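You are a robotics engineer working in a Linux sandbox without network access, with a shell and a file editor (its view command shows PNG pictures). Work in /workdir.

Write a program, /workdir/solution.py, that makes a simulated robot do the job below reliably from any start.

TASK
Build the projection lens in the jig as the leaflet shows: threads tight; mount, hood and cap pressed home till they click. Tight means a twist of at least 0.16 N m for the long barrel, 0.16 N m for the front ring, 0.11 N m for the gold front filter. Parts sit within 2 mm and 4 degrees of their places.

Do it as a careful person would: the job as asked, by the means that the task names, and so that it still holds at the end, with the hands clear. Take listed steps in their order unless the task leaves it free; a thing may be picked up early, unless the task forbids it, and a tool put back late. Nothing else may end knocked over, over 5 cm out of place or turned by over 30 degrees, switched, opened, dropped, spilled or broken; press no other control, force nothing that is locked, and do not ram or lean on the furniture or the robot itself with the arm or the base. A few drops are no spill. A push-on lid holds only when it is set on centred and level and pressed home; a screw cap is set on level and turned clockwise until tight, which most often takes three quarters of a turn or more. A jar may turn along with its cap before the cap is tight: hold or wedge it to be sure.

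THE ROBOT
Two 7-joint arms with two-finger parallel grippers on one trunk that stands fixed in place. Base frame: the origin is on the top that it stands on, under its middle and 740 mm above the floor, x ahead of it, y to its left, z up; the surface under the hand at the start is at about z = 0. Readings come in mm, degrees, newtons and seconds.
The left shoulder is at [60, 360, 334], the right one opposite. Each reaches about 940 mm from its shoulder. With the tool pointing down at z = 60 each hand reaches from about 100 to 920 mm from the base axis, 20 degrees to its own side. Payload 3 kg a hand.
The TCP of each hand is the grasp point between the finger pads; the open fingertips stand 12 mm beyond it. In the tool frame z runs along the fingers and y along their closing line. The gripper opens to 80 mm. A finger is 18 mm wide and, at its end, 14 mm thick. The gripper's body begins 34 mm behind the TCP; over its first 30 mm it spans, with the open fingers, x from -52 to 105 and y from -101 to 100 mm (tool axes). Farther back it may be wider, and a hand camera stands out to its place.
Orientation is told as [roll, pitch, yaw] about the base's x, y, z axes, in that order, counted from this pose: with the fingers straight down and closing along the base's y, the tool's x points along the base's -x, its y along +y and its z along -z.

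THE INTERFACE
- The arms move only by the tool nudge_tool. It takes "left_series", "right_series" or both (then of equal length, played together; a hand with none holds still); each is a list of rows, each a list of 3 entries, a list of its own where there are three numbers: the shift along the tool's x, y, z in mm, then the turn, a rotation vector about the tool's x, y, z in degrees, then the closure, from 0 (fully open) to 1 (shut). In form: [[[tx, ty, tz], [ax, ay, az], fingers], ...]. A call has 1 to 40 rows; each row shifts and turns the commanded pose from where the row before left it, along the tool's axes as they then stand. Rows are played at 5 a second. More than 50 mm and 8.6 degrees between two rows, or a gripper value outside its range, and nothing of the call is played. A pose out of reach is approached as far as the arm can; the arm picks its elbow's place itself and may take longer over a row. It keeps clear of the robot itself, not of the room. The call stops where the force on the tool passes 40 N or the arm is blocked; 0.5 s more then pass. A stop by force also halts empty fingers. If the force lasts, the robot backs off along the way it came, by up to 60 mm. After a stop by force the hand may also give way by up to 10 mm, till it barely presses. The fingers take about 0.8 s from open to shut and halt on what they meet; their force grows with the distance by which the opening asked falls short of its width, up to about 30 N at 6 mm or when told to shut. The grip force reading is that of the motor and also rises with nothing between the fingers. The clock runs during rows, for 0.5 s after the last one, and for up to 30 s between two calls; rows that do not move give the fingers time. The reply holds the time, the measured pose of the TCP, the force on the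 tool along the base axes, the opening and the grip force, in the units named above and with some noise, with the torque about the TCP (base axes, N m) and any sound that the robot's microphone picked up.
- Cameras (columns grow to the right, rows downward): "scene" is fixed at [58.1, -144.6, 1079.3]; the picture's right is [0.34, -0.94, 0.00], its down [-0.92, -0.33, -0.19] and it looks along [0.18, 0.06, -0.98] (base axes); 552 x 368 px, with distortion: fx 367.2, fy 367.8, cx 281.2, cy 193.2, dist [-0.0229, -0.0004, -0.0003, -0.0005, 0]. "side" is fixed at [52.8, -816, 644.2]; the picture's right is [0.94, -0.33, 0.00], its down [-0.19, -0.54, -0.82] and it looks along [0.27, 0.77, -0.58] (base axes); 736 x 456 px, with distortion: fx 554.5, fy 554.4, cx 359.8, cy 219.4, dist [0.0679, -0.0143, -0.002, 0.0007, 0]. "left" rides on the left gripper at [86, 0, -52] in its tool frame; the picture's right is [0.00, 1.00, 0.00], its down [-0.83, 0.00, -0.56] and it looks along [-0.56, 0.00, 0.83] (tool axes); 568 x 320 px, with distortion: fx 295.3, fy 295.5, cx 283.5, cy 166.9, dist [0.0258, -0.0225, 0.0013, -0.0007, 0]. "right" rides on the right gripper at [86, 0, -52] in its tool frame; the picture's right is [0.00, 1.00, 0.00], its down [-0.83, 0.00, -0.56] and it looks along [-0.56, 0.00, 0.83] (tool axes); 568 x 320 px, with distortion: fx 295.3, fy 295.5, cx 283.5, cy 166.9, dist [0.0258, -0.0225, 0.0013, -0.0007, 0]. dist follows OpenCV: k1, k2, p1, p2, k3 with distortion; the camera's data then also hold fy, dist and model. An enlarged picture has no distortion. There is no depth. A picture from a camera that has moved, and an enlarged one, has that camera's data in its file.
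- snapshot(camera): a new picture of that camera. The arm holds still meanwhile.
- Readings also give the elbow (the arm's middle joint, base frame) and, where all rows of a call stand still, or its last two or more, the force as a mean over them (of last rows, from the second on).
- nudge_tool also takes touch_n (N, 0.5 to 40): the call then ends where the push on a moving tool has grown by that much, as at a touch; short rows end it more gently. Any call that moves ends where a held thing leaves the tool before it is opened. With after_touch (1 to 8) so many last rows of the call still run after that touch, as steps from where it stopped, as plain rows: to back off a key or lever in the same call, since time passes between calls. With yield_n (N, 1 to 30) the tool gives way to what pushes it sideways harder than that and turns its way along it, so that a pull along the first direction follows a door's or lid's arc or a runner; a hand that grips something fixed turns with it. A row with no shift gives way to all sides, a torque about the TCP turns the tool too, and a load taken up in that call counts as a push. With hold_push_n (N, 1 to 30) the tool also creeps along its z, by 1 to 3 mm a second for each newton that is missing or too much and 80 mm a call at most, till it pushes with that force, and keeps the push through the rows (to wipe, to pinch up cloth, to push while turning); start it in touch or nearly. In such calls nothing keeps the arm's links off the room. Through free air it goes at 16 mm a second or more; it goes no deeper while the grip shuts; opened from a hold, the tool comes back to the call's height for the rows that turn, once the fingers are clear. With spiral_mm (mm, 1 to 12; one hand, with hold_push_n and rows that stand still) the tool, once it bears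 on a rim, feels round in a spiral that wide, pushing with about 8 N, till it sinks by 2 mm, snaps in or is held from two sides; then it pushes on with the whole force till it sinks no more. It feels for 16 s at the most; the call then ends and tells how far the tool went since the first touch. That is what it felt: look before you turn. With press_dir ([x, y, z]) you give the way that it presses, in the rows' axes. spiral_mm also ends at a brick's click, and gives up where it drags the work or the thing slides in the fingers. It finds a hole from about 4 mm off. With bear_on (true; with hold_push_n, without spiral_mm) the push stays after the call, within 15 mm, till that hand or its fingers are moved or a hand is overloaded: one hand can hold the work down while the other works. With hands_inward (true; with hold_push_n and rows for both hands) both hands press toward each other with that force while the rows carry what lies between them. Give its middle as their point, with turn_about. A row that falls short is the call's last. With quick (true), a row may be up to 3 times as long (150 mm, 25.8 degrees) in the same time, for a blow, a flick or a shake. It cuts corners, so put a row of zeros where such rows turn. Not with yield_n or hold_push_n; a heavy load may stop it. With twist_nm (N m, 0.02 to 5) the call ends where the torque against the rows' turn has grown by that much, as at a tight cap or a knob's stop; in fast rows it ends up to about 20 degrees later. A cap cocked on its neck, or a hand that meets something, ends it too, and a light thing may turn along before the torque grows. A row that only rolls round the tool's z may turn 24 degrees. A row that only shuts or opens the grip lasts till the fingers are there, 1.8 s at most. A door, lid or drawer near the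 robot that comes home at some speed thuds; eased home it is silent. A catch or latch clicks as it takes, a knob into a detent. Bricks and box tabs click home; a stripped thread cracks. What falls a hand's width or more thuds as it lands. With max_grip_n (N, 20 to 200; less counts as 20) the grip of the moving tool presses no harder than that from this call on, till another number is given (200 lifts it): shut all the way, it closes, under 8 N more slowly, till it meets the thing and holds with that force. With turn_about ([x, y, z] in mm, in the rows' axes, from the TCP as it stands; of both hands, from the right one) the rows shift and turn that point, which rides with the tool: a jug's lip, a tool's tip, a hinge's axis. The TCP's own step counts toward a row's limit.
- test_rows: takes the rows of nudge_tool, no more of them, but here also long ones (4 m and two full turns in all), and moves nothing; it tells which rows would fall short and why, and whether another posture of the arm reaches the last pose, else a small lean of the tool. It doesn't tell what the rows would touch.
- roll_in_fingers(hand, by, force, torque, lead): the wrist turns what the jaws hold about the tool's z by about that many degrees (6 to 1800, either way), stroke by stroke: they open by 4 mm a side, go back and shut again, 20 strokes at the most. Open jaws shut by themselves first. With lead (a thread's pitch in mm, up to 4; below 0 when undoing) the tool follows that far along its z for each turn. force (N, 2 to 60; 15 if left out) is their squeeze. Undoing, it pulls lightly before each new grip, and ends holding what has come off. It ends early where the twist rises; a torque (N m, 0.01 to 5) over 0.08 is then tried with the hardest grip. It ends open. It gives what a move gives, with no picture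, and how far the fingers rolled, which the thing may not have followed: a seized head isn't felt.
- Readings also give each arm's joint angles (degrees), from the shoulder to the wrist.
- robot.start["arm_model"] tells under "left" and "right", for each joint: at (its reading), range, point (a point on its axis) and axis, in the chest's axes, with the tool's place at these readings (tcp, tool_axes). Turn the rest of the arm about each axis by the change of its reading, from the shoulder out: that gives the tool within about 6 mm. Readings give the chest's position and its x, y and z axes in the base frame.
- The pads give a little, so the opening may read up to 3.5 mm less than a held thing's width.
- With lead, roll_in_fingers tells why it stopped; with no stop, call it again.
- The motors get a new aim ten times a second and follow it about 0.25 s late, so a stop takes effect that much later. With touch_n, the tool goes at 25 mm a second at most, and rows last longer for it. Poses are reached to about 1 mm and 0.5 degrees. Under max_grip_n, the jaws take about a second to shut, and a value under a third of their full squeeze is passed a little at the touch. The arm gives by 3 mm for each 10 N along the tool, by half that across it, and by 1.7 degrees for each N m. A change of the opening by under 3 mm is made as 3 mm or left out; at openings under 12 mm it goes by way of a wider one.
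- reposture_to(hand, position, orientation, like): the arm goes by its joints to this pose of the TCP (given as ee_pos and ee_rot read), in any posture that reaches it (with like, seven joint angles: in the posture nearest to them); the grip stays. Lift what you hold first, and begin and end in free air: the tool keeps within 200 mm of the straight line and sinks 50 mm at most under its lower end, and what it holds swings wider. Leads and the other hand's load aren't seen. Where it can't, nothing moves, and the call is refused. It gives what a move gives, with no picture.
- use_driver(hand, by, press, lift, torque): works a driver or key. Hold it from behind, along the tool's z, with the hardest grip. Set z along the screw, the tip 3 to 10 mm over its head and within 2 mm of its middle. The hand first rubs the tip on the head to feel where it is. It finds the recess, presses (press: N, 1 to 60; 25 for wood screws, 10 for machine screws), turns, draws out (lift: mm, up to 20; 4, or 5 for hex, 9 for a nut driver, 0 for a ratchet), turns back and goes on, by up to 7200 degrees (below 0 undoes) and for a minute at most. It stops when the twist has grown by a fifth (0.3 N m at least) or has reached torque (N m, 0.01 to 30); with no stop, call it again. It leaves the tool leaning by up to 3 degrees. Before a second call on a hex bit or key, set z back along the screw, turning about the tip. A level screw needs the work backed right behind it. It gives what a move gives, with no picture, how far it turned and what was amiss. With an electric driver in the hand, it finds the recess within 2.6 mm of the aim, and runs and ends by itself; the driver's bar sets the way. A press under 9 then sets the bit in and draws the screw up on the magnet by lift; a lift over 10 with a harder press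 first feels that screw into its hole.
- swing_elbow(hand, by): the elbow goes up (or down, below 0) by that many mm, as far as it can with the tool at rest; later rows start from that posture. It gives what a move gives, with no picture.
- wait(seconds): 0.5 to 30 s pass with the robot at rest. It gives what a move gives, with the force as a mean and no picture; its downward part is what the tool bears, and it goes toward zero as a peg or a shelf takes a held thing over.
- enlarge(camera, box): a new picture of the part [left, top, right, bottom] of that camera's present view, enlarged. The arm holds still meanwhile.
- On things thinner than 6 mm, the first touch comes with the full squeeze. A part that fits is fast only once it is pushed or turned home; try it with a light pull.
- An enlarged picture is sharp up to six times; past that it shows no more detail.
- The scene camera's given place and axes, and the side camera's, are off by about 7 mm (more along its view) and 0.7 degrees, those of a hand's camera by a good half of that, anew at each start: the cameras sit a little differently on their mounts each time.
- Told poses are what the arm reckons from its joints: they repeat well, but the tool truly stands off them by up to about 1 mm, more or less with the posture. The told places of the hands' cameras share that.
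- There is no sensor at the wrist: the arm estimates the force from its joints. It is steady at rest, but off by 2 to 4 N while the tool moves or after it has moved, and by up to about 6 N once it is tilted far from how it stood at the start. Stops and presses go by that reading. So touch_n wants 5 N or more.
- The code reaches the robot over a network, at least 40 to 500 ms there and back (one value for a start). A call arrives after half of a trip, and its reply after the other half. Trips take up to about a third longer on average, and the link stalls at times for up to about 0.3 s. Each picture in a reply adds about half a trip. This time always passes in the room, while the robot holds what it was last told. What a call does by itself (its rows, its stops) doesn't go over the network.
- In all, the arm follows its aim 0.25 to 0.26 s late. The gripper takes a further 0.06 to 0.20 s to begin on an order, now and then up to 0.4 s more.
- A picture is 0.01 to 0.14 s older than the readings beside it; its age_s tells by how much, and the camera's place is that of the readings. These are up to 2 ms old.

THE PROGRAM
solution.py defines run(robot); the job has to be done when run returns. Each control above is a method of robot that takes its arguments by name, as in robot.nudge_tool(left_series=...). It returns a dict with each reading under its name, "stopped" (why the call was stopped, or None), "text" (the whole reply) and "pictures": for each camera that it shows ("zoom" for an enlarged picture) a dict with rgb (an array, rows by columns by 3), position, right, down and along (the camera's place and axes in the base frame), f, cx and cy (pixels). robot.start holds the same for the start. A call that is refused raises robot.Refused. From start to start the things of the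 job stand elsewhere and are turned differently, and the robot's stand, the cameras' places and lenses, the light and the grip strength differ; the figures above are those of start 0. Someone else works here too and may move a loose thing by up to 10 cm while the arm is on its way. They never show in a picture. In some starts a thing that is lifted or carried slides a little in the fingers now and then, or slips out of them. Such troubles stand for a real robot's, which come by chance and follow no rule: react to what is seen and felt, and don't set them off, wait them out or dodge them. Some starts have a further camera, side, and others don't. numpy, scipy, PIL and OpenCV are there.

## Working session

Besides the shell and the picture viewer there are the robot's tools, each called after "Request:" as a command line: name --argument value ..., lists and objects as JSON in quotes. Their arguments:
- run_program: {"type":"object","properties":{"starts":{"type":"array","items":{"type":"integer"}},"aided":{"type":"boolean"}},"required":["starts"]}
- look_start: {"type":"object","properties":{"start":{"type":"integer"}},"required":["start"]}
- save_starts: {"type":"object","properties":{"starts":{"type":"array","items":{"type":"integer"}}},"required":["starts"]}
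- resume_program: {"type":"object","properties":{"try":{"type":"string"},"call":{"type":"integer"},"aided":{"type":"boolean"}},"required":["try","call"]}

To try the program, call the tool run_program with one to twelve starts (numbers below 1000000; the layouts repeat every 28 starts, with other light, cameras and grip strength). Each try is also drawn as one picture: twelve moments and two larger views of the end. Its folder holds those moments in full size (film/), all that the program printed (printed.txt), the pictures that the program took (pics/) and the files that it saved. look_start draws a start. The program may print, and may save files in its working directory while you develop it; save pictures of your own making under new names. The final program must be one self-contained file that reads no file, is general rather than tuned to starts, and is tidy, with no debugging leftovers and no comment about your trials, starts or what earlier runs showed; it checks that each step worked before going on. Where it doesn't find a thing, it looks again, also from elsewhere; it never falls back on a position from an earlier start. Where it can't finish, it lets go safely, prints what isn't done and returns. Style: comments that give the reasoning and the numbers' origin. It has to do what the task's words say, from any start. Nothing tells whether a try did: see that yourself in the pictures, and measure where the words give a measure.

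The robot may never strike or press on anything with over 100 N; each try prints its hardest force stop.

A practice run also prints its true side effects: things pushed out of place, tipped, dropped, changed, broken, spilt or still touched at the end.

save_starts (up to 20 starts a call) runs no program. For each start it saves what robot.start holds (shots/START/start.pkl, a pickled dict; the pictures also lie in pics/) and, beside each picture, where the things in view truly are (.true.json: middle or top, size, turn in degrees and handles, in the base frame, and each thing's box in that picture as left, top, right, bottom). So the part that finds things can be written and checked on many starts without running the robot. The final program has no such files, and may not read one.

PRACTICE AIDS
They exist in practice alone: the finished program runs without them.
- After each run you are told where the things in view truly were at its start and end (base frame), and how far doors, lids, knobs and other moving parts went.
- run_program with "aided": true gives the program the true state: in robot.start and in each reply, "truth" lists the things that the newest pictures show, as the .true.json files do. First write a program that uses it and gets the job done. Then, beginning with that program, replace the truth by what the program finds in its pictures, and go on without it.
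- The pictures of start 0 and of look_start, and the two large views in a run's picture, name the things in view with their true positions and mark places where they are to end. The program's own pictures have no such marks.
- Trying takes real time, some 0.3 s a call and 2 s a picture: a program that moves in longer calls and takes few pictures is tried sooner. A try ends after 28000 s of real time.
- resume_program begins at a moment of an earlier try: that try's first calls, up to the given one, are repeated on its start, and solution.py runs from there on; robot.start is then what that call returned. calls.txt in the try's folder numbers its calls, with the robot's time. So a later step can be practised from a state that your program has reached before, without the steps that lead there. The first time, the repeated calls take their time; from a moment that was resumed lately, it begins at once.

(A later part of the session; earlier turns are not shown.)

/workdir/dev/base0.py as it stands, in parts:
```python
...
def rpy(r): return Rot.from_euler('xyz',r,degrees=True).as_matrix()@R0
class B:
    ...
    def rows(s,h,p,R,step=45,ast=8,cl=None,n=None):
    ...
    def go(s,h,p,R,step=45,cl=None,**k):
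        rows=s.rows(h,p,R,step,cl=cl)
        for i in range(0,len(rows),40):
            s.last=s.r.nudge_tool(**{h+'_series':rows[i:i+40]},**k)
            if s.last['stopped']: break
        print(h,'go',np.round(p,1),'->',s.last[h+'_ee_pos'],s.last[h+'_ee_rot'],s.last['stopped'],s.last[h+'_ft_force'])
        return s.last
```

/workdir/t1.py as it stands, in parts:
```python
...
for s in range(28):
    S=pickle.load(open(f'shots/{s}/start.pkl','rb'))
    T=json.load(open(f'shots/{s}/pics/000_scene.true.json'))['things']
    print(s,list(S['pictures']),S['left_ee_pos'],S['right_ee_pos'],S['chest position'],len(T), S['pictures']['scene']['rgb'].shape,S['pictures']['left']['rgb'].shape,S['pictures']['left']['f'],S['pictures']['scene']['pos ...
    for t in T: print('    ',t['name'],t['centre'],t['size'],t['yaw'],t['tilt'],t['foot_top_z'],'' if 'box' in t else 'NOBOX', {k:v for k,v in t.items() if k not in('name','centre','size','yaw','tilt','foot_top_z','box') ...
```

View /workdir/runs/004_start0/leafA.png

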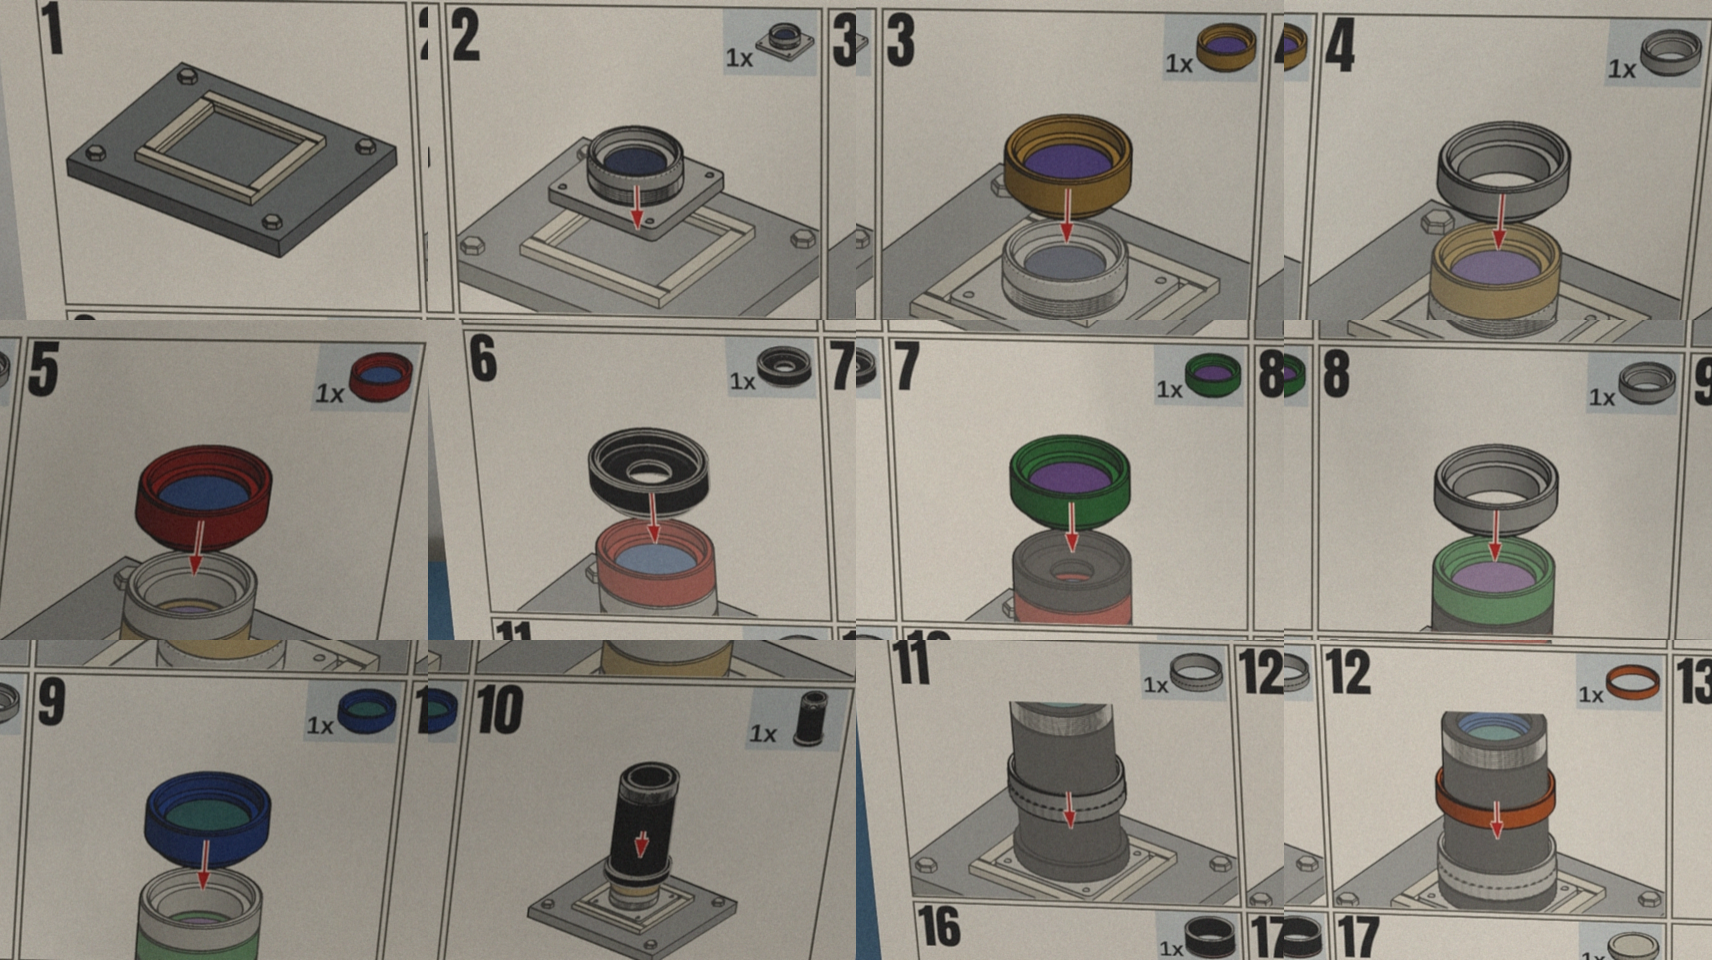

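View /workdir/runs/004_start0/leafB.png

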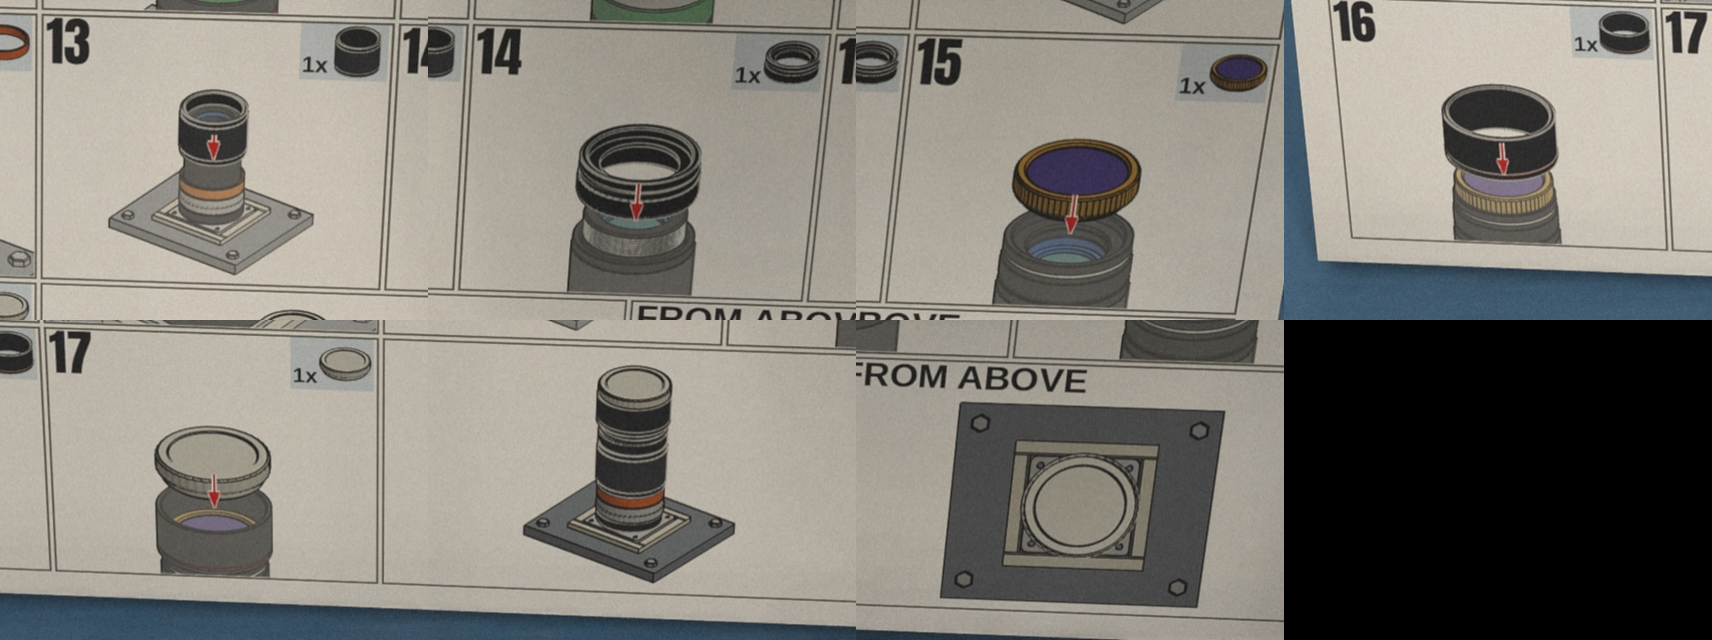

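View /workdir/runs/004_start0/partsA.png

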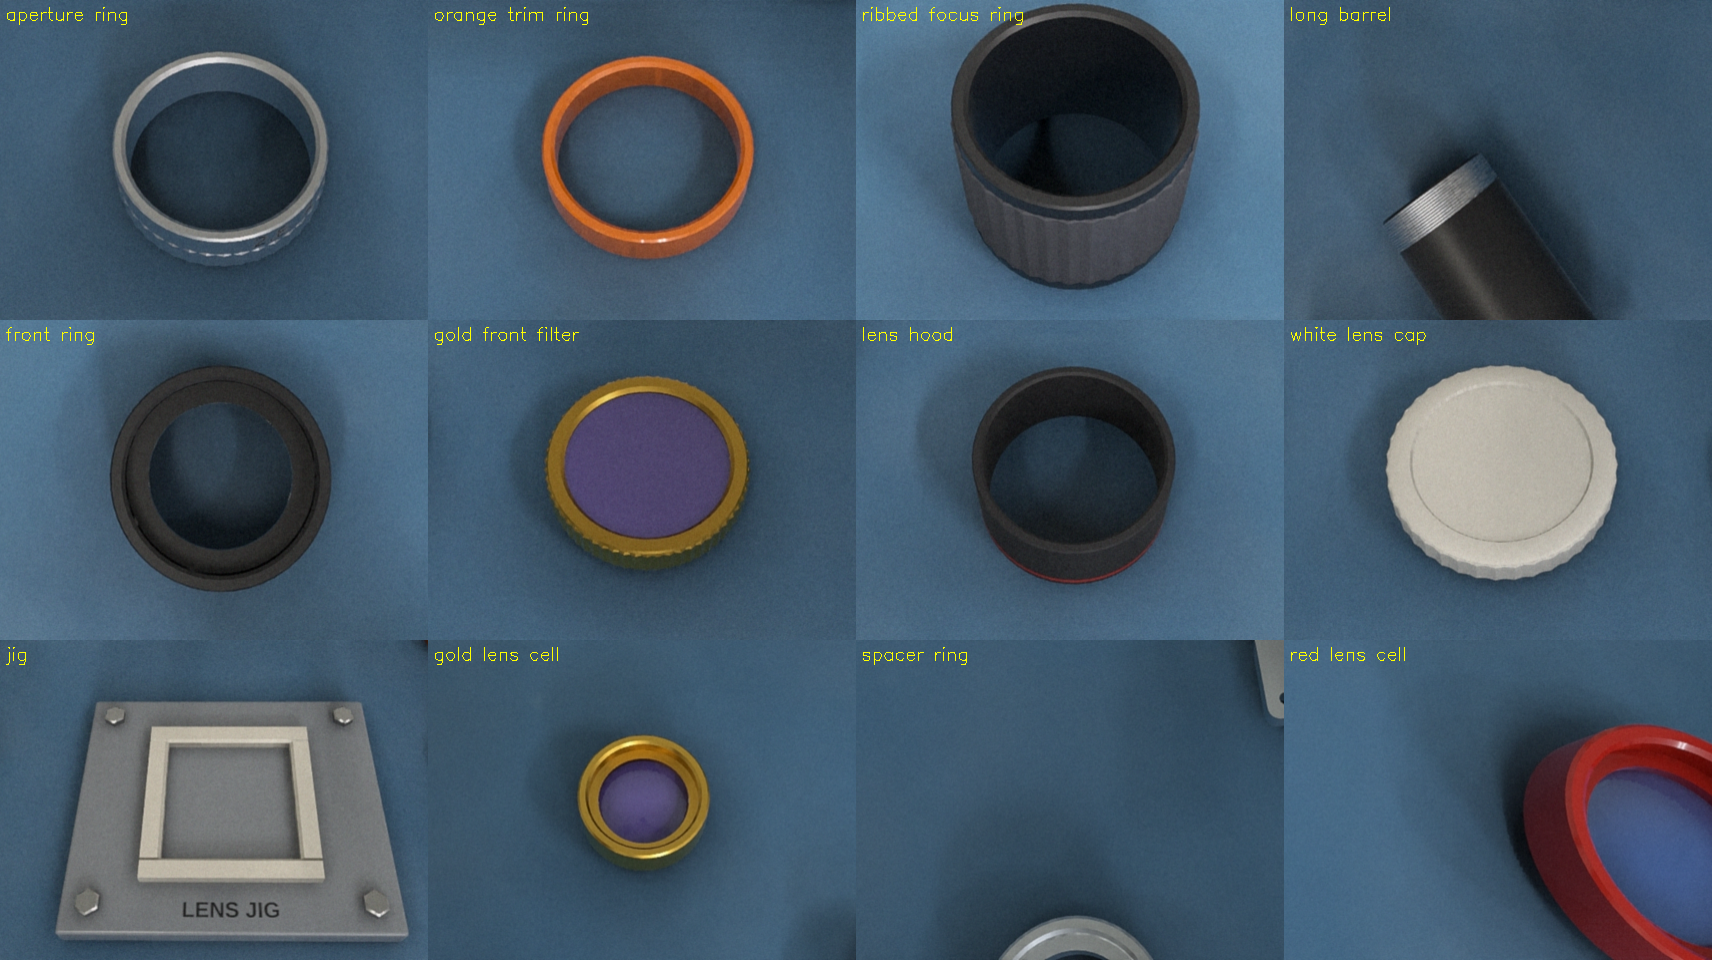

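View /workdir/runs/004_start0/partsB.png

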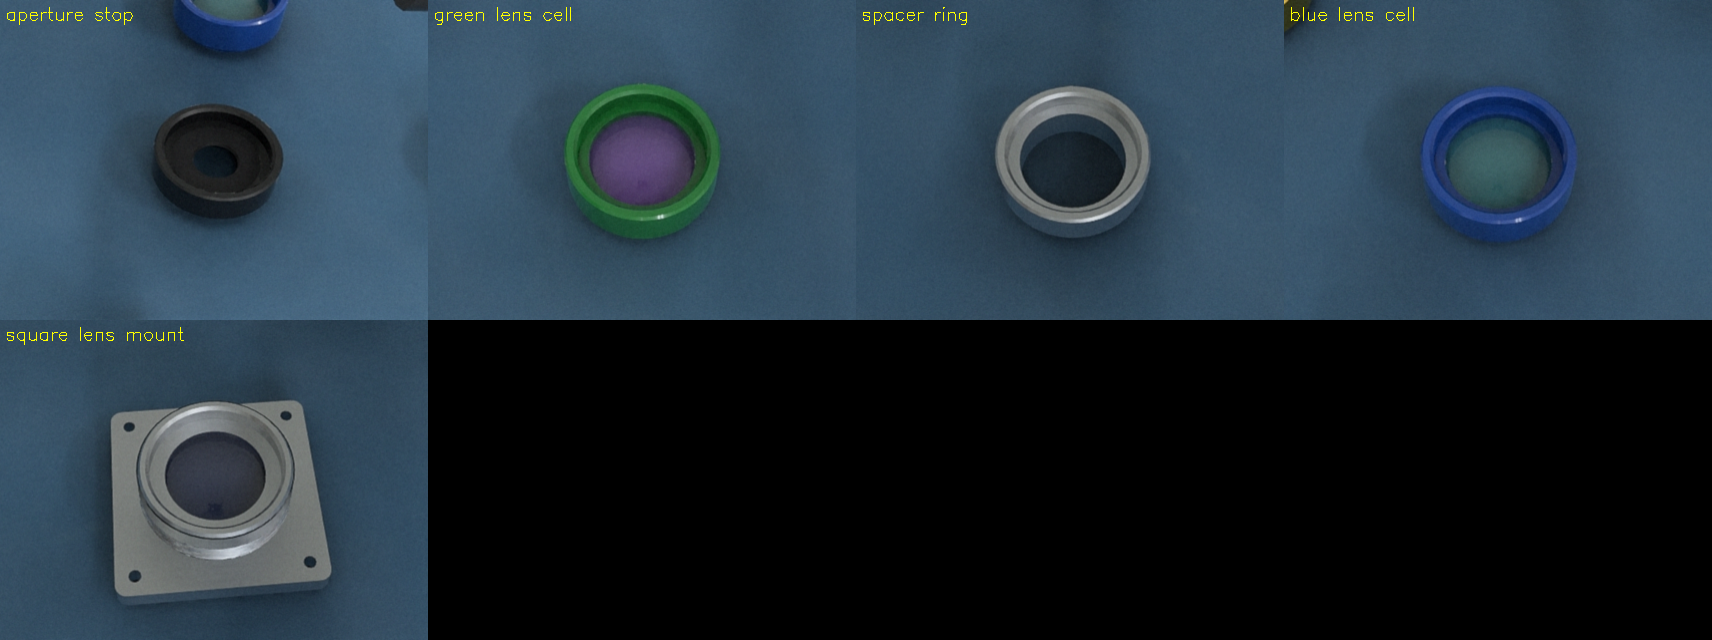

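```bash
cd /workdir; cat > t3.py <<'E'
import json,pickle,numpy as np,cv2
im=np.full((800,1400,3),255,np.uint8)
def P(x,y): return (int(700-y),int(750-x))
cv2.circle(im,P(60,360),70,(0,0,0),1);cv2.circle(im,P(60,-360),70,(0,0,0),1);cv2.circle(im,P(0,0),50,(0,0,0),1)
for x in range(0,800,100): cv2.line(im,P(x,700),P(x,-700),(220,220,220)); cv2.putText(im,str(x),P(x,690),0,.5,(0,0,0))
for y in range(-600,700,100): cv2.line(im,P(0,y),P(750,y),(220,220,220)); cv2.putText(im,str(y),P(-30,y),0,.5,(0,0,0))
mind=[]
for s in range(28):
    T=json.load(open(f'shots/{s}/pics/000_scene.true.json'))['things']
    C=np.array([t['centre'][:2] for t in T]); D=np.linalg.norm(C[:,None]-C[None],axis=2)+np.eye(16)*1e3
    mind.append(D.min())
    for i,t in enumerate(T):
        c=t['centre']
        col=(0,0,255) if i==11 else (0,160,0) if i==10 else (255,0,0) if i<7 else (0,0,0)
        cv2.circle(im,P(c[0],c[1]),4,col,-1)
        if t['tilt'] not in (0,92) or (i==11)!=(t['tilt']==92): print(s,t)
    print(s,T[11]['centre'],T[11]['yaw'],end='; ')
print(np.round(mind))
cv2.imwrite('pics/map.png',im)
E
python3 t3.py; grep -n "short\|reach" runs/004_start0/calls.txt | head; sed -n 50,62p runs/004_start0/calls.txt
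```

```text
0 [129.0, -74.0, 25.0] 36.0; 1 [503.0, -316.0, 25.0] -79.0; 2 [224.0, -256.0, 25.0] -50.0; 3 [552.0, -369.0, 25.0] -132.0; 4 [623.0, -316.0, 25.0] -176.0; 5 [550.0, -536.0, 25.0] -131.0; 6 [458.0, -359.0, 25.0] -153.0; 7 [553.0, -420.0, 25.0] 92.0; 8 [397.0, -360.0, 25.0] 103.0; 9 [443.0, -240.0, 25.0] 64.0; 10 [411.0, -505.0, 25.0] -79.0; 11 [456.0, -373.0, 25.0] -95.0; 12 [514.0, -563.0, 25.0] -12.0; 13 [350.0, -290.0, 25.0] 70.0; 14 [304.0, -324.0, 25.0] 124.0; 15 [454.0, -380.0, 25.0] 163.0; 16 [480.0, -335.0, 25.0] 69.0; 17 [446.0, -440.0, 25.0] -94.0; 18 [410.0, -443.0, 25.0] 75.0; 19 [324.0, -396.0, 25.0] 67.0; 20 [519.0, -395.0, 25.0] 66.0; 21 [436.0, -259.0, 25.0] 50.0; 22 [491.0, -378.0, 25.0] 177.0; 23 [468.0, -278.0, 25.0] 7.0; 24 [445.0, -230.0, 25.0] -104.0; 25 [448.0, -156.0, 25.0] -6.0; 26 [474.0, -419.0, 25.0] -5.0; 27 [494.0, -265.0, 25.0] -81.0; [ 76.  70.  80.  88.  94.  74.  81.  80.  78.  73.  74.  70.  74.  99.
  72. 104.  93.  71.  71.  81.  78.  80.  83.  88.  84.  90.  75.  86.]
50 32.8 s nudge_tool
51 35.4 s nudge_tool
52 35.5 s snapshot
53 35.6 s enlarge
54 40.1 s nudge_tool
55 40.2 s snapshot
56 40.4 s enlarge
57 41.2 s nudge_tool
58 41.3 s snapshot
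59 41.5 s enlarge
60 42.4 s nudge_tool
61 42.5 s snapshot
62 42.6 s enlarge
```

View /workdir/pics/map.png

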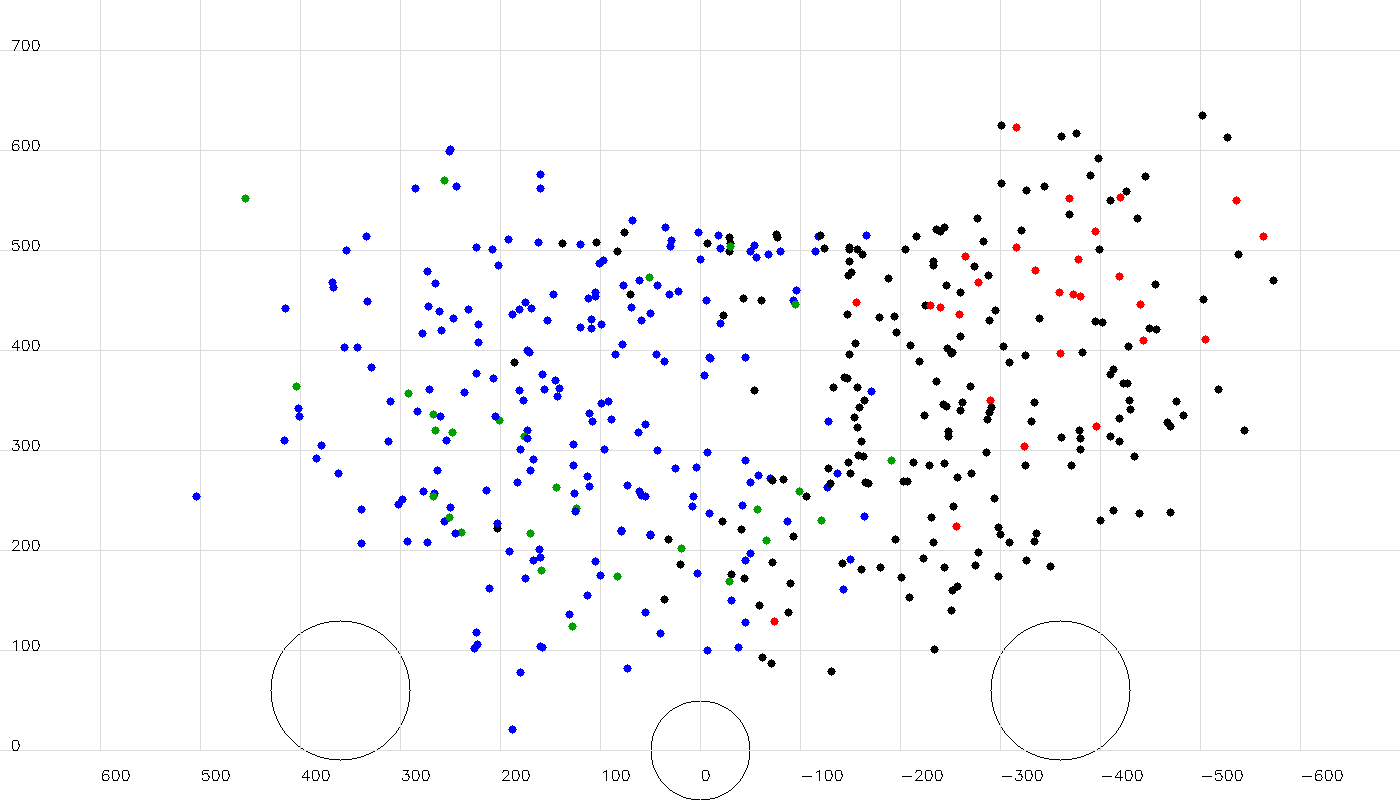

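```bash
cd /workdir; cat > t2.py <<'E'
import json,pickle,numpy as np,cv2
ims=[]
for s in (1,5,9,12,15,21):
    S=pickle.load(open(f'shots/{s}/start.pkl','rb'))
    p=S['pictures']['side']; print(s,p['position'],p['f'],p['rgb'].shape, S['pictures']['scene']['f'])
    im=cv2.resize(p['rgb'][...,::-1],(736,456)).copy()
    cv2.putText(im,str(s),(5,20),0,0.7,(0,0,255),2)
    ims.append(im)
cv2.imwrite(f'pics/sides.png',np.vstack([np.hstack(ims[i*2:i*2+2]) for i in range(3)]))
for s in range(28):
    S=pickle.load(open(f'shots/{s}/start.pkl','rb'))
    print(s,S['pictures']['scene']['f'],S['pictures']['left']['dist'],S['pictures']['left']['cx'],S['pictures']['left']['cy'],S['arm_model']['left']['point'][0],S['arm_model']['right']['point'][0],S['left_joint angles'],S['right_joint angles']) if s<8 else 0
E
python3 t2.py
```

```text
1 [383.4 773.6 674.3] 466.2 (456, 736, 3) 498.5
5 [360.  932.3 959.2] 625.6 (456, 736, 3) 494.7
9 [ 135.9 -833.8  626.8] 496.9 (456, 736, 3) 458.9
12 [279.4 567.6 836.6] 528.4 (456, 736, 3) 474.6
15 [483.  596.9 802.9] 497.3 (456, 736, 3) 240.7
21 [ 524.4 -647.   957. ] 433.7 (456, 736, 3) 387.3
0 367.2 [ 0.0258 -0.0225  0.0013 -0.0007  0.    ] 283.5 166.9 [60.0, 360.0, 0.0] [60.0, -360.0, 0.0] [2.2, -7.7, 15.3, 137.9, 2.7, 49.6, 15.6] [4.1, -10.7, 4.6, 142.7, 1.2, 47.9, 7.7]
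1 498.5 [ 0.0258 -0.0225  0.0013 -0.0007  0.    ] 283.5 166.9 [60.0, 360.0, 0.0] [60.0, -360.0, 0.0] [29.2, 24.6, 5.2, 88.8, -2.3, 66.7, 34.9] [-22.4, -23.5, -0.2, 140.7, -0.1, 62.8, -22.6]
2 474.6 [ 0.0258 -0.0225  0.0013 -0.0007  0.    ] 283.5 166.9 [60.0, 360.0, 0.0] [60.0, -360.0, 0.0] [4.3, 8.3, 3.6, 120.1, -0.6, 51.7, 8.2] [-13.4, -1.8, 34.0, 132.6, 1.3, 48.9, 19.7]
3 369.7 [ 0.0258 -0.0225  0.0013 -0.0007  0.    ] 283.5 166.9 [60.0, 360.0, 0.0] [60.0, -360.0, 0.0] [9.8, -8.3, 4.6, 128.5, 0.8, 59.7, 14.0] [0.2, -6.7, 3.4, 124.4, 0.5, 62.3, 3.4]
4 396.6 [ 0.0258 -0.0225  0.0013 -0.0007  0.    ] 283.5 166.9 [60.0, 360.0, 0.0] [60.0, -360.0, 0.0] [1.1, -2.2, -0.5, 132.5, 0.0, 49.8, 0.6] [9.9, 2.7, 5.2, 125.2, -0.4, 52.2, 15.3]
5 494.7 [ 0.0258 -0.0225  0.0013 -0.0007  0.    ] 283.5 166.9 [60.0, 360.0, 0.0] [60.0, -360.0, 0.0] [38.1, 21.6, 5.4, 89.2, -2.1, 69.3, 43.9] [-18.0, -34.3, 3.9, 161.8, 2.8, 52.5, -16.5]
6 403.0 [ 0.0258 -0.0225  0.0013 -0.0007  0.    ] 283.5 166.9 [60.0, 360.0, 0.0] [60.0, -360.0, 0.0] [32.0, 21.1, 5.1, 99.5, -2.1, 59.6, 37.9] [-9.5, -8.5, 0.7, 141.3, 0.1, 47.2, -9.0]
7 415.5 [ 0.0258 -0.0225  0.0013 -0.0007  0.    ] 283.5 166.9 [60.0, 360.0, 0.0] [60.0, -360.0, 0.0] [14.2, 10.0, 5.1, 117.7, -1.1, 52.4, 19.9] [4.6, -7.9, 3.6, 129.5, 0.5, 58.5, 7.9]
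```

View /workdir/pics/sides.png

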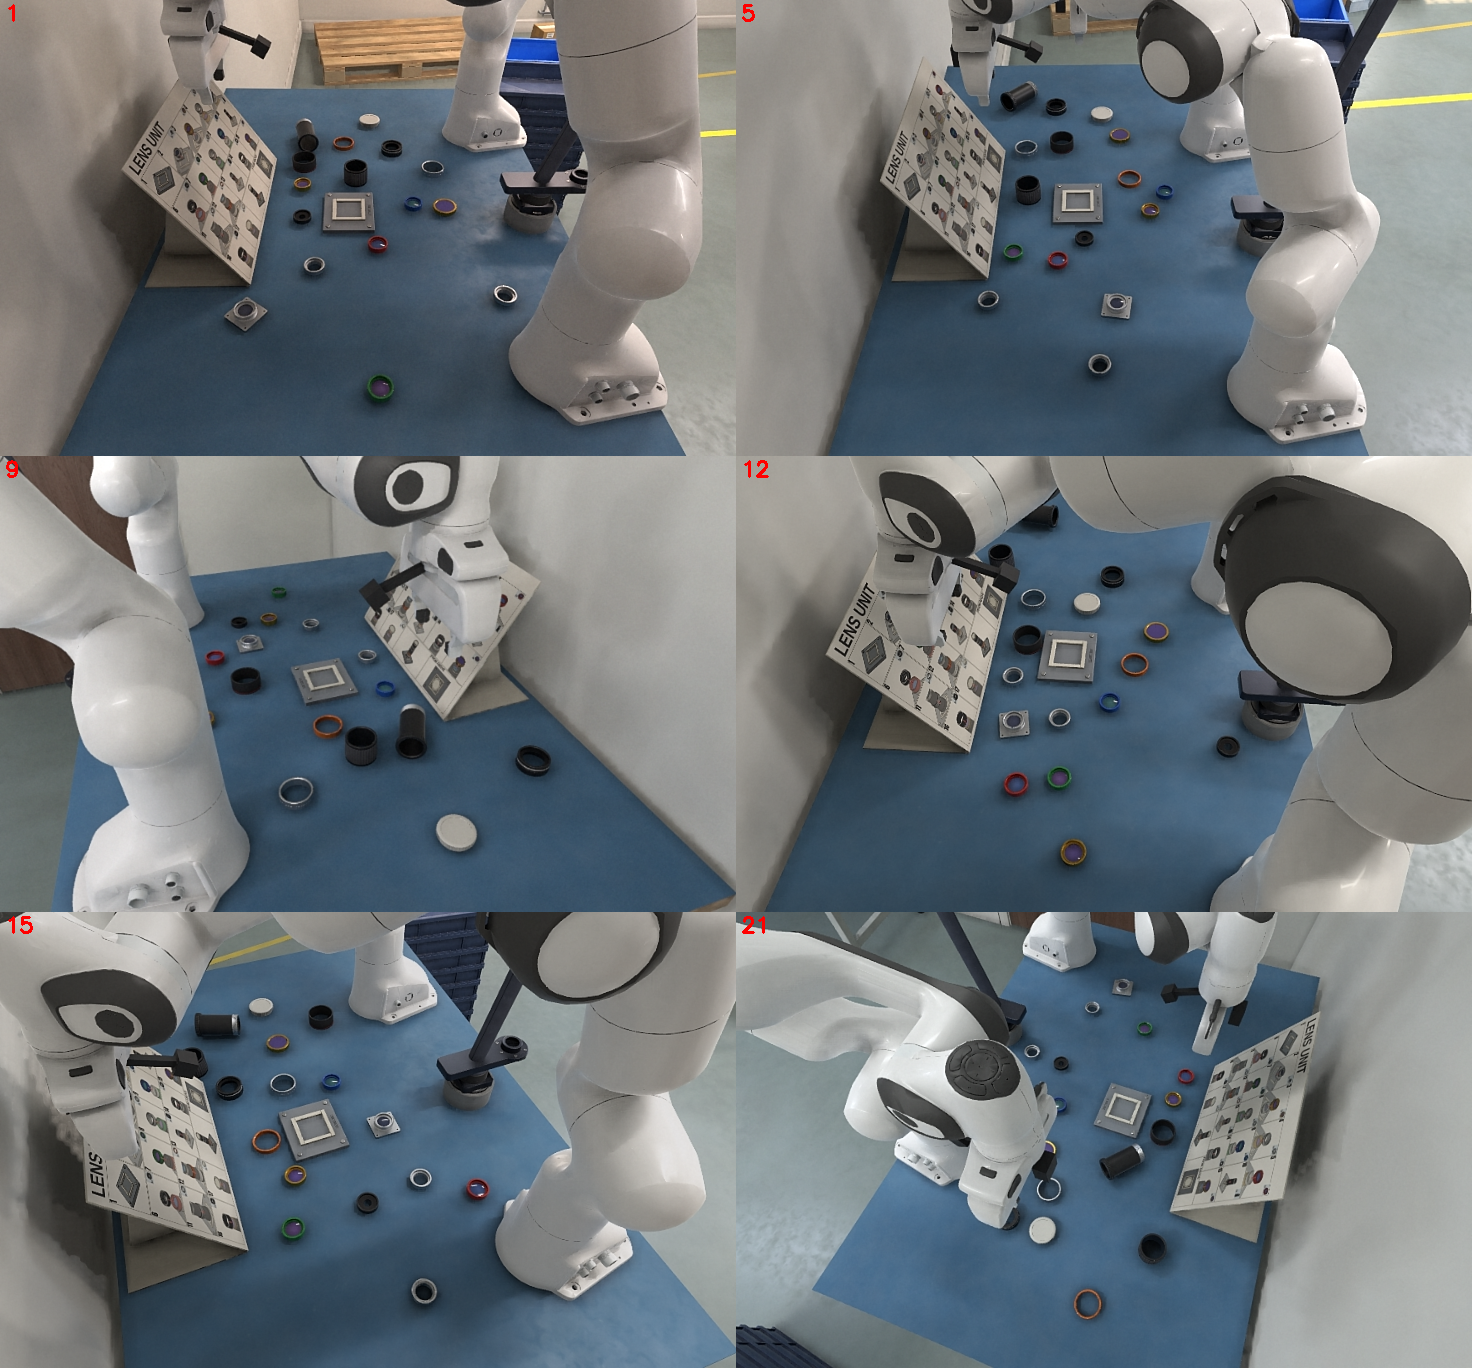

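```bash
cd /workdir; cat dev/base0.py > solution.py; cat >> solution.py <<'E'
def run(robot):
    b=B(robot)
    b.go('left',[400,450,330],rpy([0,0,0]))
    b.go('right',[400,-20,100],rpy([0,0,0]))
    h='right'
    def st(t,r): print(t,r['time_s'],r[h+'_ee_pos'],r[h+'_ee_rot'],r[h+'_ft_force'],r[h+'_torque'])
    for i in range(3): st('zero',robot.nudge_tool(right_series=[[[0,0,0],[0,0,0],0]]))
    st('wait',robot.wait(seconds=2))
    for d in (.3,.3,.3,.3,-.3,-.3,-.3,-.3,1,1,-1,-1,5,-5): st('x%s'%d,robot.nudge_tool(right_series=[[[d,0,0],[0,0,0],0]]))
    for d in (.3,.3,.3,-.3,-.3,-.3,1,-1): st('y%s'%d,robot.nudge_tool(right_series=[[[0,d,0],[0,0,0],0]]))
    for d in (.3,.3,.3,-.3,-.3,-.3,20,-20): st('z%s'%d,robot.nudge_tool(right_series=[[[0,0,d],[0,0,0],0]]))
    for d in (.3,.3,-.3,-.3): st('ry%s'%d,robot.nudge_tool(right_series=[[[0,0,0],[0,d,0],0]]))
    b.last=robot.wait(seconds=.5)
    b.go('right',[400,-400,300],rpy([0,0,0]))
    b.go('left',[400,360,100],rpy([0,0,0]))
    r=robot.test_rows(left_series=b.rows('left',[230,360,100],rpy([0,0,0]),step=20)); print({k:v for k,v in r.items()})
    r=robot.test_rows(left_series=b.rows('left',[230,360,100],rpy([0,0,0]),step=400)); print({k:v for k,v in r.items()})
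    r=robot.test_rows(left_series=b.rows('left',[350,360,100],rpy([0,0,0]),step=400)); print({k:v for k,v in r.items()})
    b.go('left',[230,360,100],rpy([0,0,0]),step=20); print(b.last['text'])
E
```

```text
(no output)
```

Request:
run_program --starts '[0]'

```text
start 0: the program ran to its end; ended at 46 s after 47 calls; force stops 0; side effects: none; picture: runs/005_start0/film.png
truly, at the start (base frame, mm): gold lens cell middle [562.0, 285.0, 8.0], turned -54.0 degrees; spacer ring middle [241.0, 339.0, 7.0], turned -113.0 degrees; red lens cell middle [257.0, 126.0, 8.0], turned 122.0 degrees; aperture stop middle [426.0, 222.0, 7.0], turned 176.0 degrees; green lens cell middle [423.0, 120.0, 8.0], turned 1.0 degrees; spacer ring middle [449.0, 333.0, 7.0], turned -62.0 degrees; blue lens cell middle [501.0, 208.0, 8.0], turned -94.0 degrees; aperture ring middle [294.0, -163.0, 8.0], turned 2.0 degrees; orange trim ring middle [501.0, -157.0, 6.0], turned 3.0 degrees; ribbed focus ring middle [381.0, -413.0, 22.0], turned 17.0 degrees; square lens mount middle [336.0, 267.0, 10.0], turned 5.0 degrees; long barrel middle [129.0, -74.0, 25.0], turned 36.0 degrees; front ring middle [185.0, -275.0, 10.0], turned 172.0 degrees; gold front filter middle [402.0, -247.0, 7.0], turned -144.0 degrees; lens hood middle [617.0, -376.0, 14.0], turned 122.0 degrees; white lens cap middle [407.0, -155.0, 8.0], turned -84.0 degrees
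truly, at the end (base frame, mm): gold lens cell middle [562.0, 285.0, 8.0], turned -54.0 degrees; spacer ring middle [241.0, 339.0, 7.0], turned -113.0 degrees; red lens cell middle [257.0, 126.0, 8.0], turned 122.0 degrees; aperture stop middle [426.0, 222.0, 7.0], turned 176.0 degrees; green lens cell middle [423.0, 120.0, 8.0], turned 1.0 degrees; spacer ring middle [449.0, 333.0, 7.0], turned -62.0 degrees; blue lens cell middle [501.0, 208.0, 8.0], turned -94.0 degrees; aperture ring middle [294.0, -163.0, 8.0], turned 2.0 degrees; orange trim ring middle [501.0, -157.0, 6.0], turned 3.0 degrees; ribbed focus ring middle [381.0, -413.0, 22.0], turned 17.0 degrees; square lens mount middle [336.0, 267.0, 10.0], turned 5.0 degrees; long barrel middle [129.0, -74.0, 25.0], turned 36.0 degrees; front ring middle [185.0, -275.0, 10.0], turned 172.0 degrees; gold front filter middle [402.0, -247.0, 7.0], turned -144.0 degrees; lens hood middle [617.0, -376.0, 14.0], turned 122.0 degrees; white lens cap middle [407.0, -155.0, 8.0], turned -84.0 degrees
.7, 99.7] [-0.2, 0.5, 0.1] [-0.3, 0.9, 1.1] [-0.16, -0.06, 0.03]
ry-0.3 37.7 [399.6, -20.7, 99.7] [0.0, 0.0, 0.2] [-0.5, 0.2, 0.8] [-0.1, -0.1, 0.03]
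right go [ 400 -400  300] -> [399.4, -398.8, 299.9] [0.3, 0.0, 0.2] None [1.0, 0.6, -1.2]
left go [400 360 100] -> [400.0, 360.2, 100.2] [0.1, 0.1, 0.0] None [0.1, -1.3, 1.5]
{'stopped': None, 'text': 'left hand would fall short: row 5, 6, 7, 8, 9 (row 5: joint 4 at its end (1 is at the shoulder); short by 13.0 mm and 0.0 degrees; no clear posture reaches the last pose from here; it does with the tool turned by [-11.0, 11.0, 0.0] degrees about the base axes)', 'left hand would fall short': 'row 5, 6, 7, 8, 9 (row 5: joint 4 at its end (1 is at the shoulder); short by 13.0 mm and 0.0 degrees; no clear posture reaches the last pose from here; it does with the tool turned by [-11.0, 11.0, 0.0] degrees about the base axes)', 'pictures': {}}
{'stopped': None, 'text': 'left hand would fall short: row 1 (row 1: joint 4 at its end (1 is at the shoulder); short by 89.0 mm and 0.0 degrees; no clear posture reaches the last pose from here; it does with the tool turned by [-11.0, 11.0, 0.0] degrees about the base axes)', 'left hand would fall short': 'row 1 (row 1: joint 4 at its end (1 is at the shoulder); short by 89.0 mm and 0.0 degrees; no clear posture reaches the last pose from here; it does with the tool turned by [-11.0, 11.0, 0.0] degrees about the base axes)', 'pictures': {}}
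{'stopped': None, 'text': 'every row is in reach', 'every row is in reach': '', 'pictures': {}}
left go [230 360 100] -> [318.5, 360.3, 99.8] [0.0, 0.0, 0.0] None [0.5, -1.3, 1.0]
time_s: 46.3
left_ee_pos: [318.5, 360.3, 99.8]
left_ee_rot: [0.0, 0.0, 0.0]
left_ft_force: [0.5, -1.3, 1.0]
left_torque: [-0.09, 0.12, 0.04]
left_grip_width: 79.9
left_grasp_force: 0.1
left_joint angles: [-57.7, -49.7, 86.6, 173.8, 81.4, 50.3, -49.7]
left_elbow: [3.0, 115.0, 541.9]
left hand out of reach, approached as far as the arm can: row 5 (row 5: joint 4 at its end (1 is at the shoulder); short by 13.0 mm and 0.0 degrees)
right_ee_pos: [399.6, -399.0, 299.9]
right_ee_rot: [0.0, 0.0, 0.2]
right_ft_force: [0.9, 1.1, -0.4]
right_torque: [-0.26, 0.13, 0.05]
right_grip_width: 79.9
right_grasp_force: 0.1
right_joint angles: [-1.2, -35.5, -5.3, 157.2, -3.6, 58.3, -3.8]
right_elbow: [-57.1, -364.9, 638.9]
left joints allow a turn about the tool's z of: [160.0, -160.0]
chest position: [0.1, 0.1, 333.9]
chest axes: [[1.0, 0.0, 0.0], [0.0, 1.0, 0.0], [0.0, 0.0, 1.0]]
```

```bash
cd /workdir; head -c 4500 runs/$(ls runs | tail -1)/printed.txt
```

```text
left go [400 450 330] -> [399.6, 450.0, 329.7] [-0.2, -0.1, -0.1] None [0.8, -1.1, 2.1]
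right go [400 -20 100] -> [400.0, -20.8, 100.3] [0.0, 0.0, 0.1] None [0.5, -1.8, 0.5]
zero 6.3 [399.8, -20.0, 100.2] [0.0, 0.0, 0.1] [0.2, -2.0, 0.6] [0.14, 0.08, 0.09]
zero 7.1 [399.8, -20.1, 100.1] [0.0, 0.0, 0.1] [0.3, -2.0, 0.6] [0.14, 0.09, 0.08]
zero 7.9 [399.8, -20.1, 100.1] [0.0, 0.0, 0.1] [0.4, -2.0, 0.5] [0.14, 0.09, 0.09]
wait 10.5 [399.8, -20.1, 100.1] [0.0, 0.0, 0.1] [0.2, -2.0, 0.5] [0.15, 0.08, 0.09]
x0.3 11.3 [399.8, -20.1, 100.1] [0.0, 0.0, 0.1] [0.3, -2.2, 0.4] [0.16, 0.09, 0.09]
x0.3 12.1 [399.8, -20.1, 100.1] [0.0, 0.0, 0.1] [0.3, -2.1, 0.7] [0.16, 0.08, 0.08]
x0.3 12.9 [398.4, -20.3, 100.0] [0.0, 0.0, 0.1] [0.6, -1.5, 0.2] [0.11, 0.12, 0.11]
x0.3 13.7 [398.5, -20.2, 100.1] [0.0, 0.0, 0.1] [0.9, -1.7, 0.2] [0.13, 0.14, 0.11]
x-0.3 14.5 [398.5, -20.2, 100.1] [0.0, 0.0, 0.1] [0.6, -1.7, 0.3] [0.13, 0.12, 0.11]
x-0.3 15.3 [398.5, -20.2, 100.1] [0.0, 0.0, 0.1] [0.6, -1.7, 0.2] [0.13, 0.12, 0.12]
x-0.3 16.1 [399.8, -20.1, 100.2] [0.0, 0.0, 0.1] [0.1, -1.5, 0.1] [0.1, 0.06, 0.1]
x-0.3 16.9 [399.7, -20.1, 100.2] [0.0, 0.0, 0.1] [0.2, -1.6, 0.0] [0.11, 0.07, 0.1]
x1 17.7 [398.7, -20.6, 100.2] [0.0, 0.0, 0.1] [0.3, -0.4, -0.1] [-0.02, 0.07, 0.09]
x1 18.5 [397.5, -19.9, 99.9] [0.0, 0.0, 0.1] [0.4, -0.2, -0.5] [-0.03, 0.1, 0.09]
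x-1 19.3 [399.3, -19.7, 100.1] [0.0, 0.0, 0.1] [0.5, -0.2, -0.3] [-0.08, 0.09, 0.04]
x-1 20.1 [400.1, -20.3, 100.2] [0.0, 0.0, 0.1] [-0.5, -0.1, -1.0] [-0.11, 0.0, 0.07]
x5 20.9 [395.2, -20.4, 99.7] [0.0, 0.0, 0.1] [-0.9, 0.3, -0.3] [-0.08, -0.03, 0.06]
x-5 21.7 [400.4, -19.9, 100.0] [0.0, 0.0, 0.1] [-1.1, 0.7, -0.3] [-0.15, -0.02, 0.03]
y0.3 22.5 [400.2, -20.0, 99.8] [0.0, 0.0, 0.1] [-1.1, 0.4, -0.5] [-0.13, -0.01, 0.03]
y0.3 23.3 [400.2, -19.9, 99.9] [0.0, 0.0, 0.1] [-1.1, 0.5, -0.4] [-0.14, -0.02, 0.04]
y0.3 24.1 [400.2, -19.9, 99.9] [0.0, 0.0, 0.1] [-1.1, 0.5, -0.3] [-0.15, -0.02, 0.03]
y-0.3 24.9 [400.2, -19.9, 99.9] [0.0, 0.0, 0.1] [-1.1, 0.5, -0.5] [-0.14, -0.02, 0.03]
y-0.3 25.7 [400.2, -20.0, 99.8] [0.0, 0.0, 0.1] [-1.0, 0.6, -0.4] [-0.15, -0.01, 0.04]
y-0.3 26.5 [400.2, -20.0, 99.8] [0.0, 0.0, 0.1] [-1.0, 0.4, -0.4] [-0.13, -0.01, 0.03]
y1 27.3 [399.5, -19.0, 99.8] [0.0, 0.0, 0.1] [-0.7, 0.3, -0.4] [-0.13, 0.03, 0.02]
y-1 28.1 [400.2, -19.9, 99.7] [0.0, 0.0, 0.1] [-1.5, 0.4, -0.6] [-0.15, -0.06, 0.04]
z0.3 28.9 [400.2, -19.9, 99.7] [0.0, 0.0, 0.1] [-1.6, 0.5, -0.6] [-0.16, -0.06, 0.03]
z0.3 29.7 [400.2, -19.9, 99.7] [0.0, 0.0, 0.1] [-1.4, 0.5, -0.5] [-0.16, -0.05, 0.04]
z0.3 30.5 [400.2, -19.9, 99.7] [0.0, 0.0, 0.1] [-1.4, 0.4, -0.5] [-0.15, -0.04, 0.03]
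z-0.3 31.3 [400.2, -19.9, 99.7] [0.0, 0.0, 0.1] [-1.5, 0.6, -0.6] [-0.17, -0.06, 0.04]
z-0.3 32.1 [400.2, -19.9, 99.7] [0.0, 0.0, 0.1] [-1.3, 0.5, -0.5] [-0.16, -0.04, 0.03]
z-0.3 32.9 [400.2, -19.9, 99.7] [0.0, 0.0, 0.1] [-1.5, 0.6, -0.6] [-0.17, -0.06, 0.03]
z20 33.7 [400.2, -20.1, 79.6] [0.0, 0.0, 0.2] [-0.8, -0.2, -2.7] [-0.05, 0.01, 0.11]
z-20 34.5 [399.4, -20.9, 99.8] [0.0, 0.0, 0.1] [-0.4, 0.8, 0.9] [-0.17, -0.07, 0.03]
ry0.3 35.3 [399.7, -20.7, 99.7] [0.0, 0.0, 0.1] [-0.1, 0.7, 0.7] [-0.17, -0.04, 0.03]
ry0.3 36.1 [399.9, -20.7, 99.7] [-0.2, 0.5, 0.1] [-0.4, 0.9, 1.1] [-0.16, -0.07, 0.03]
ry-0.3 36.9 [399.8, -20.7, 99.7] [-0.2, 0.5, 0.1] [-0.3, 0.9, 1.1] [-0.16, -0.06, 0.03]
ry-0.3 37.7 [399.6, -20.7, 99.7] [0.0, 0.0, 0.2] [-0.5, 0.2, 0.8] [-0.1, -0.1, 0.03]
right go [ 400 -400  300] -> [399.4, -398.8, 299.9] [0.3, 0.0, 0.2] None [1.0, 0.6, -1.2]
left go [400 360 100] -> [400.0, 360.2, 100.2] [0.1, 0.1, 0.0] None [0.1, -1.3, 1.5]
{'stopped': None, 'text': 'left hand would fall short: row 5, 6, 7, 8, 9 (row 5: joint 4 at its end (1 is at the shoulder); short by 13.0 mm and 0.0 degrees; no clear posture reaches the last pose from here; it does with the tool turned by [-11.0, 11.0, 0.0] degrees about the base axes)', 'left hand would fall short': 'row 5, 6, 7, 8, 9 (row 5: joint 4 at its end (1 is at the shoulder); short by 13.0 mm and 0.0 degrees; no clear posture reaches the last pose from here; it does with the tool turned by [-11.0, 11.0, 0.0] degrees about the base axes)', 'pictures': {}}
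{'stopped': None, 'text': 'left hand would fall short: row 1 (row 1: joint 4 at its end (1 is at the shoulder); short by 89.0 mm and 0.0 degrees; no clear posture reaches the last pose from here; it does with the tool turned by [-11.0, 11.0, 0.0] degrees about the base axes)', 'left hand would fall short': 'row 1 (row 1: joint 4 at its end (1 
```

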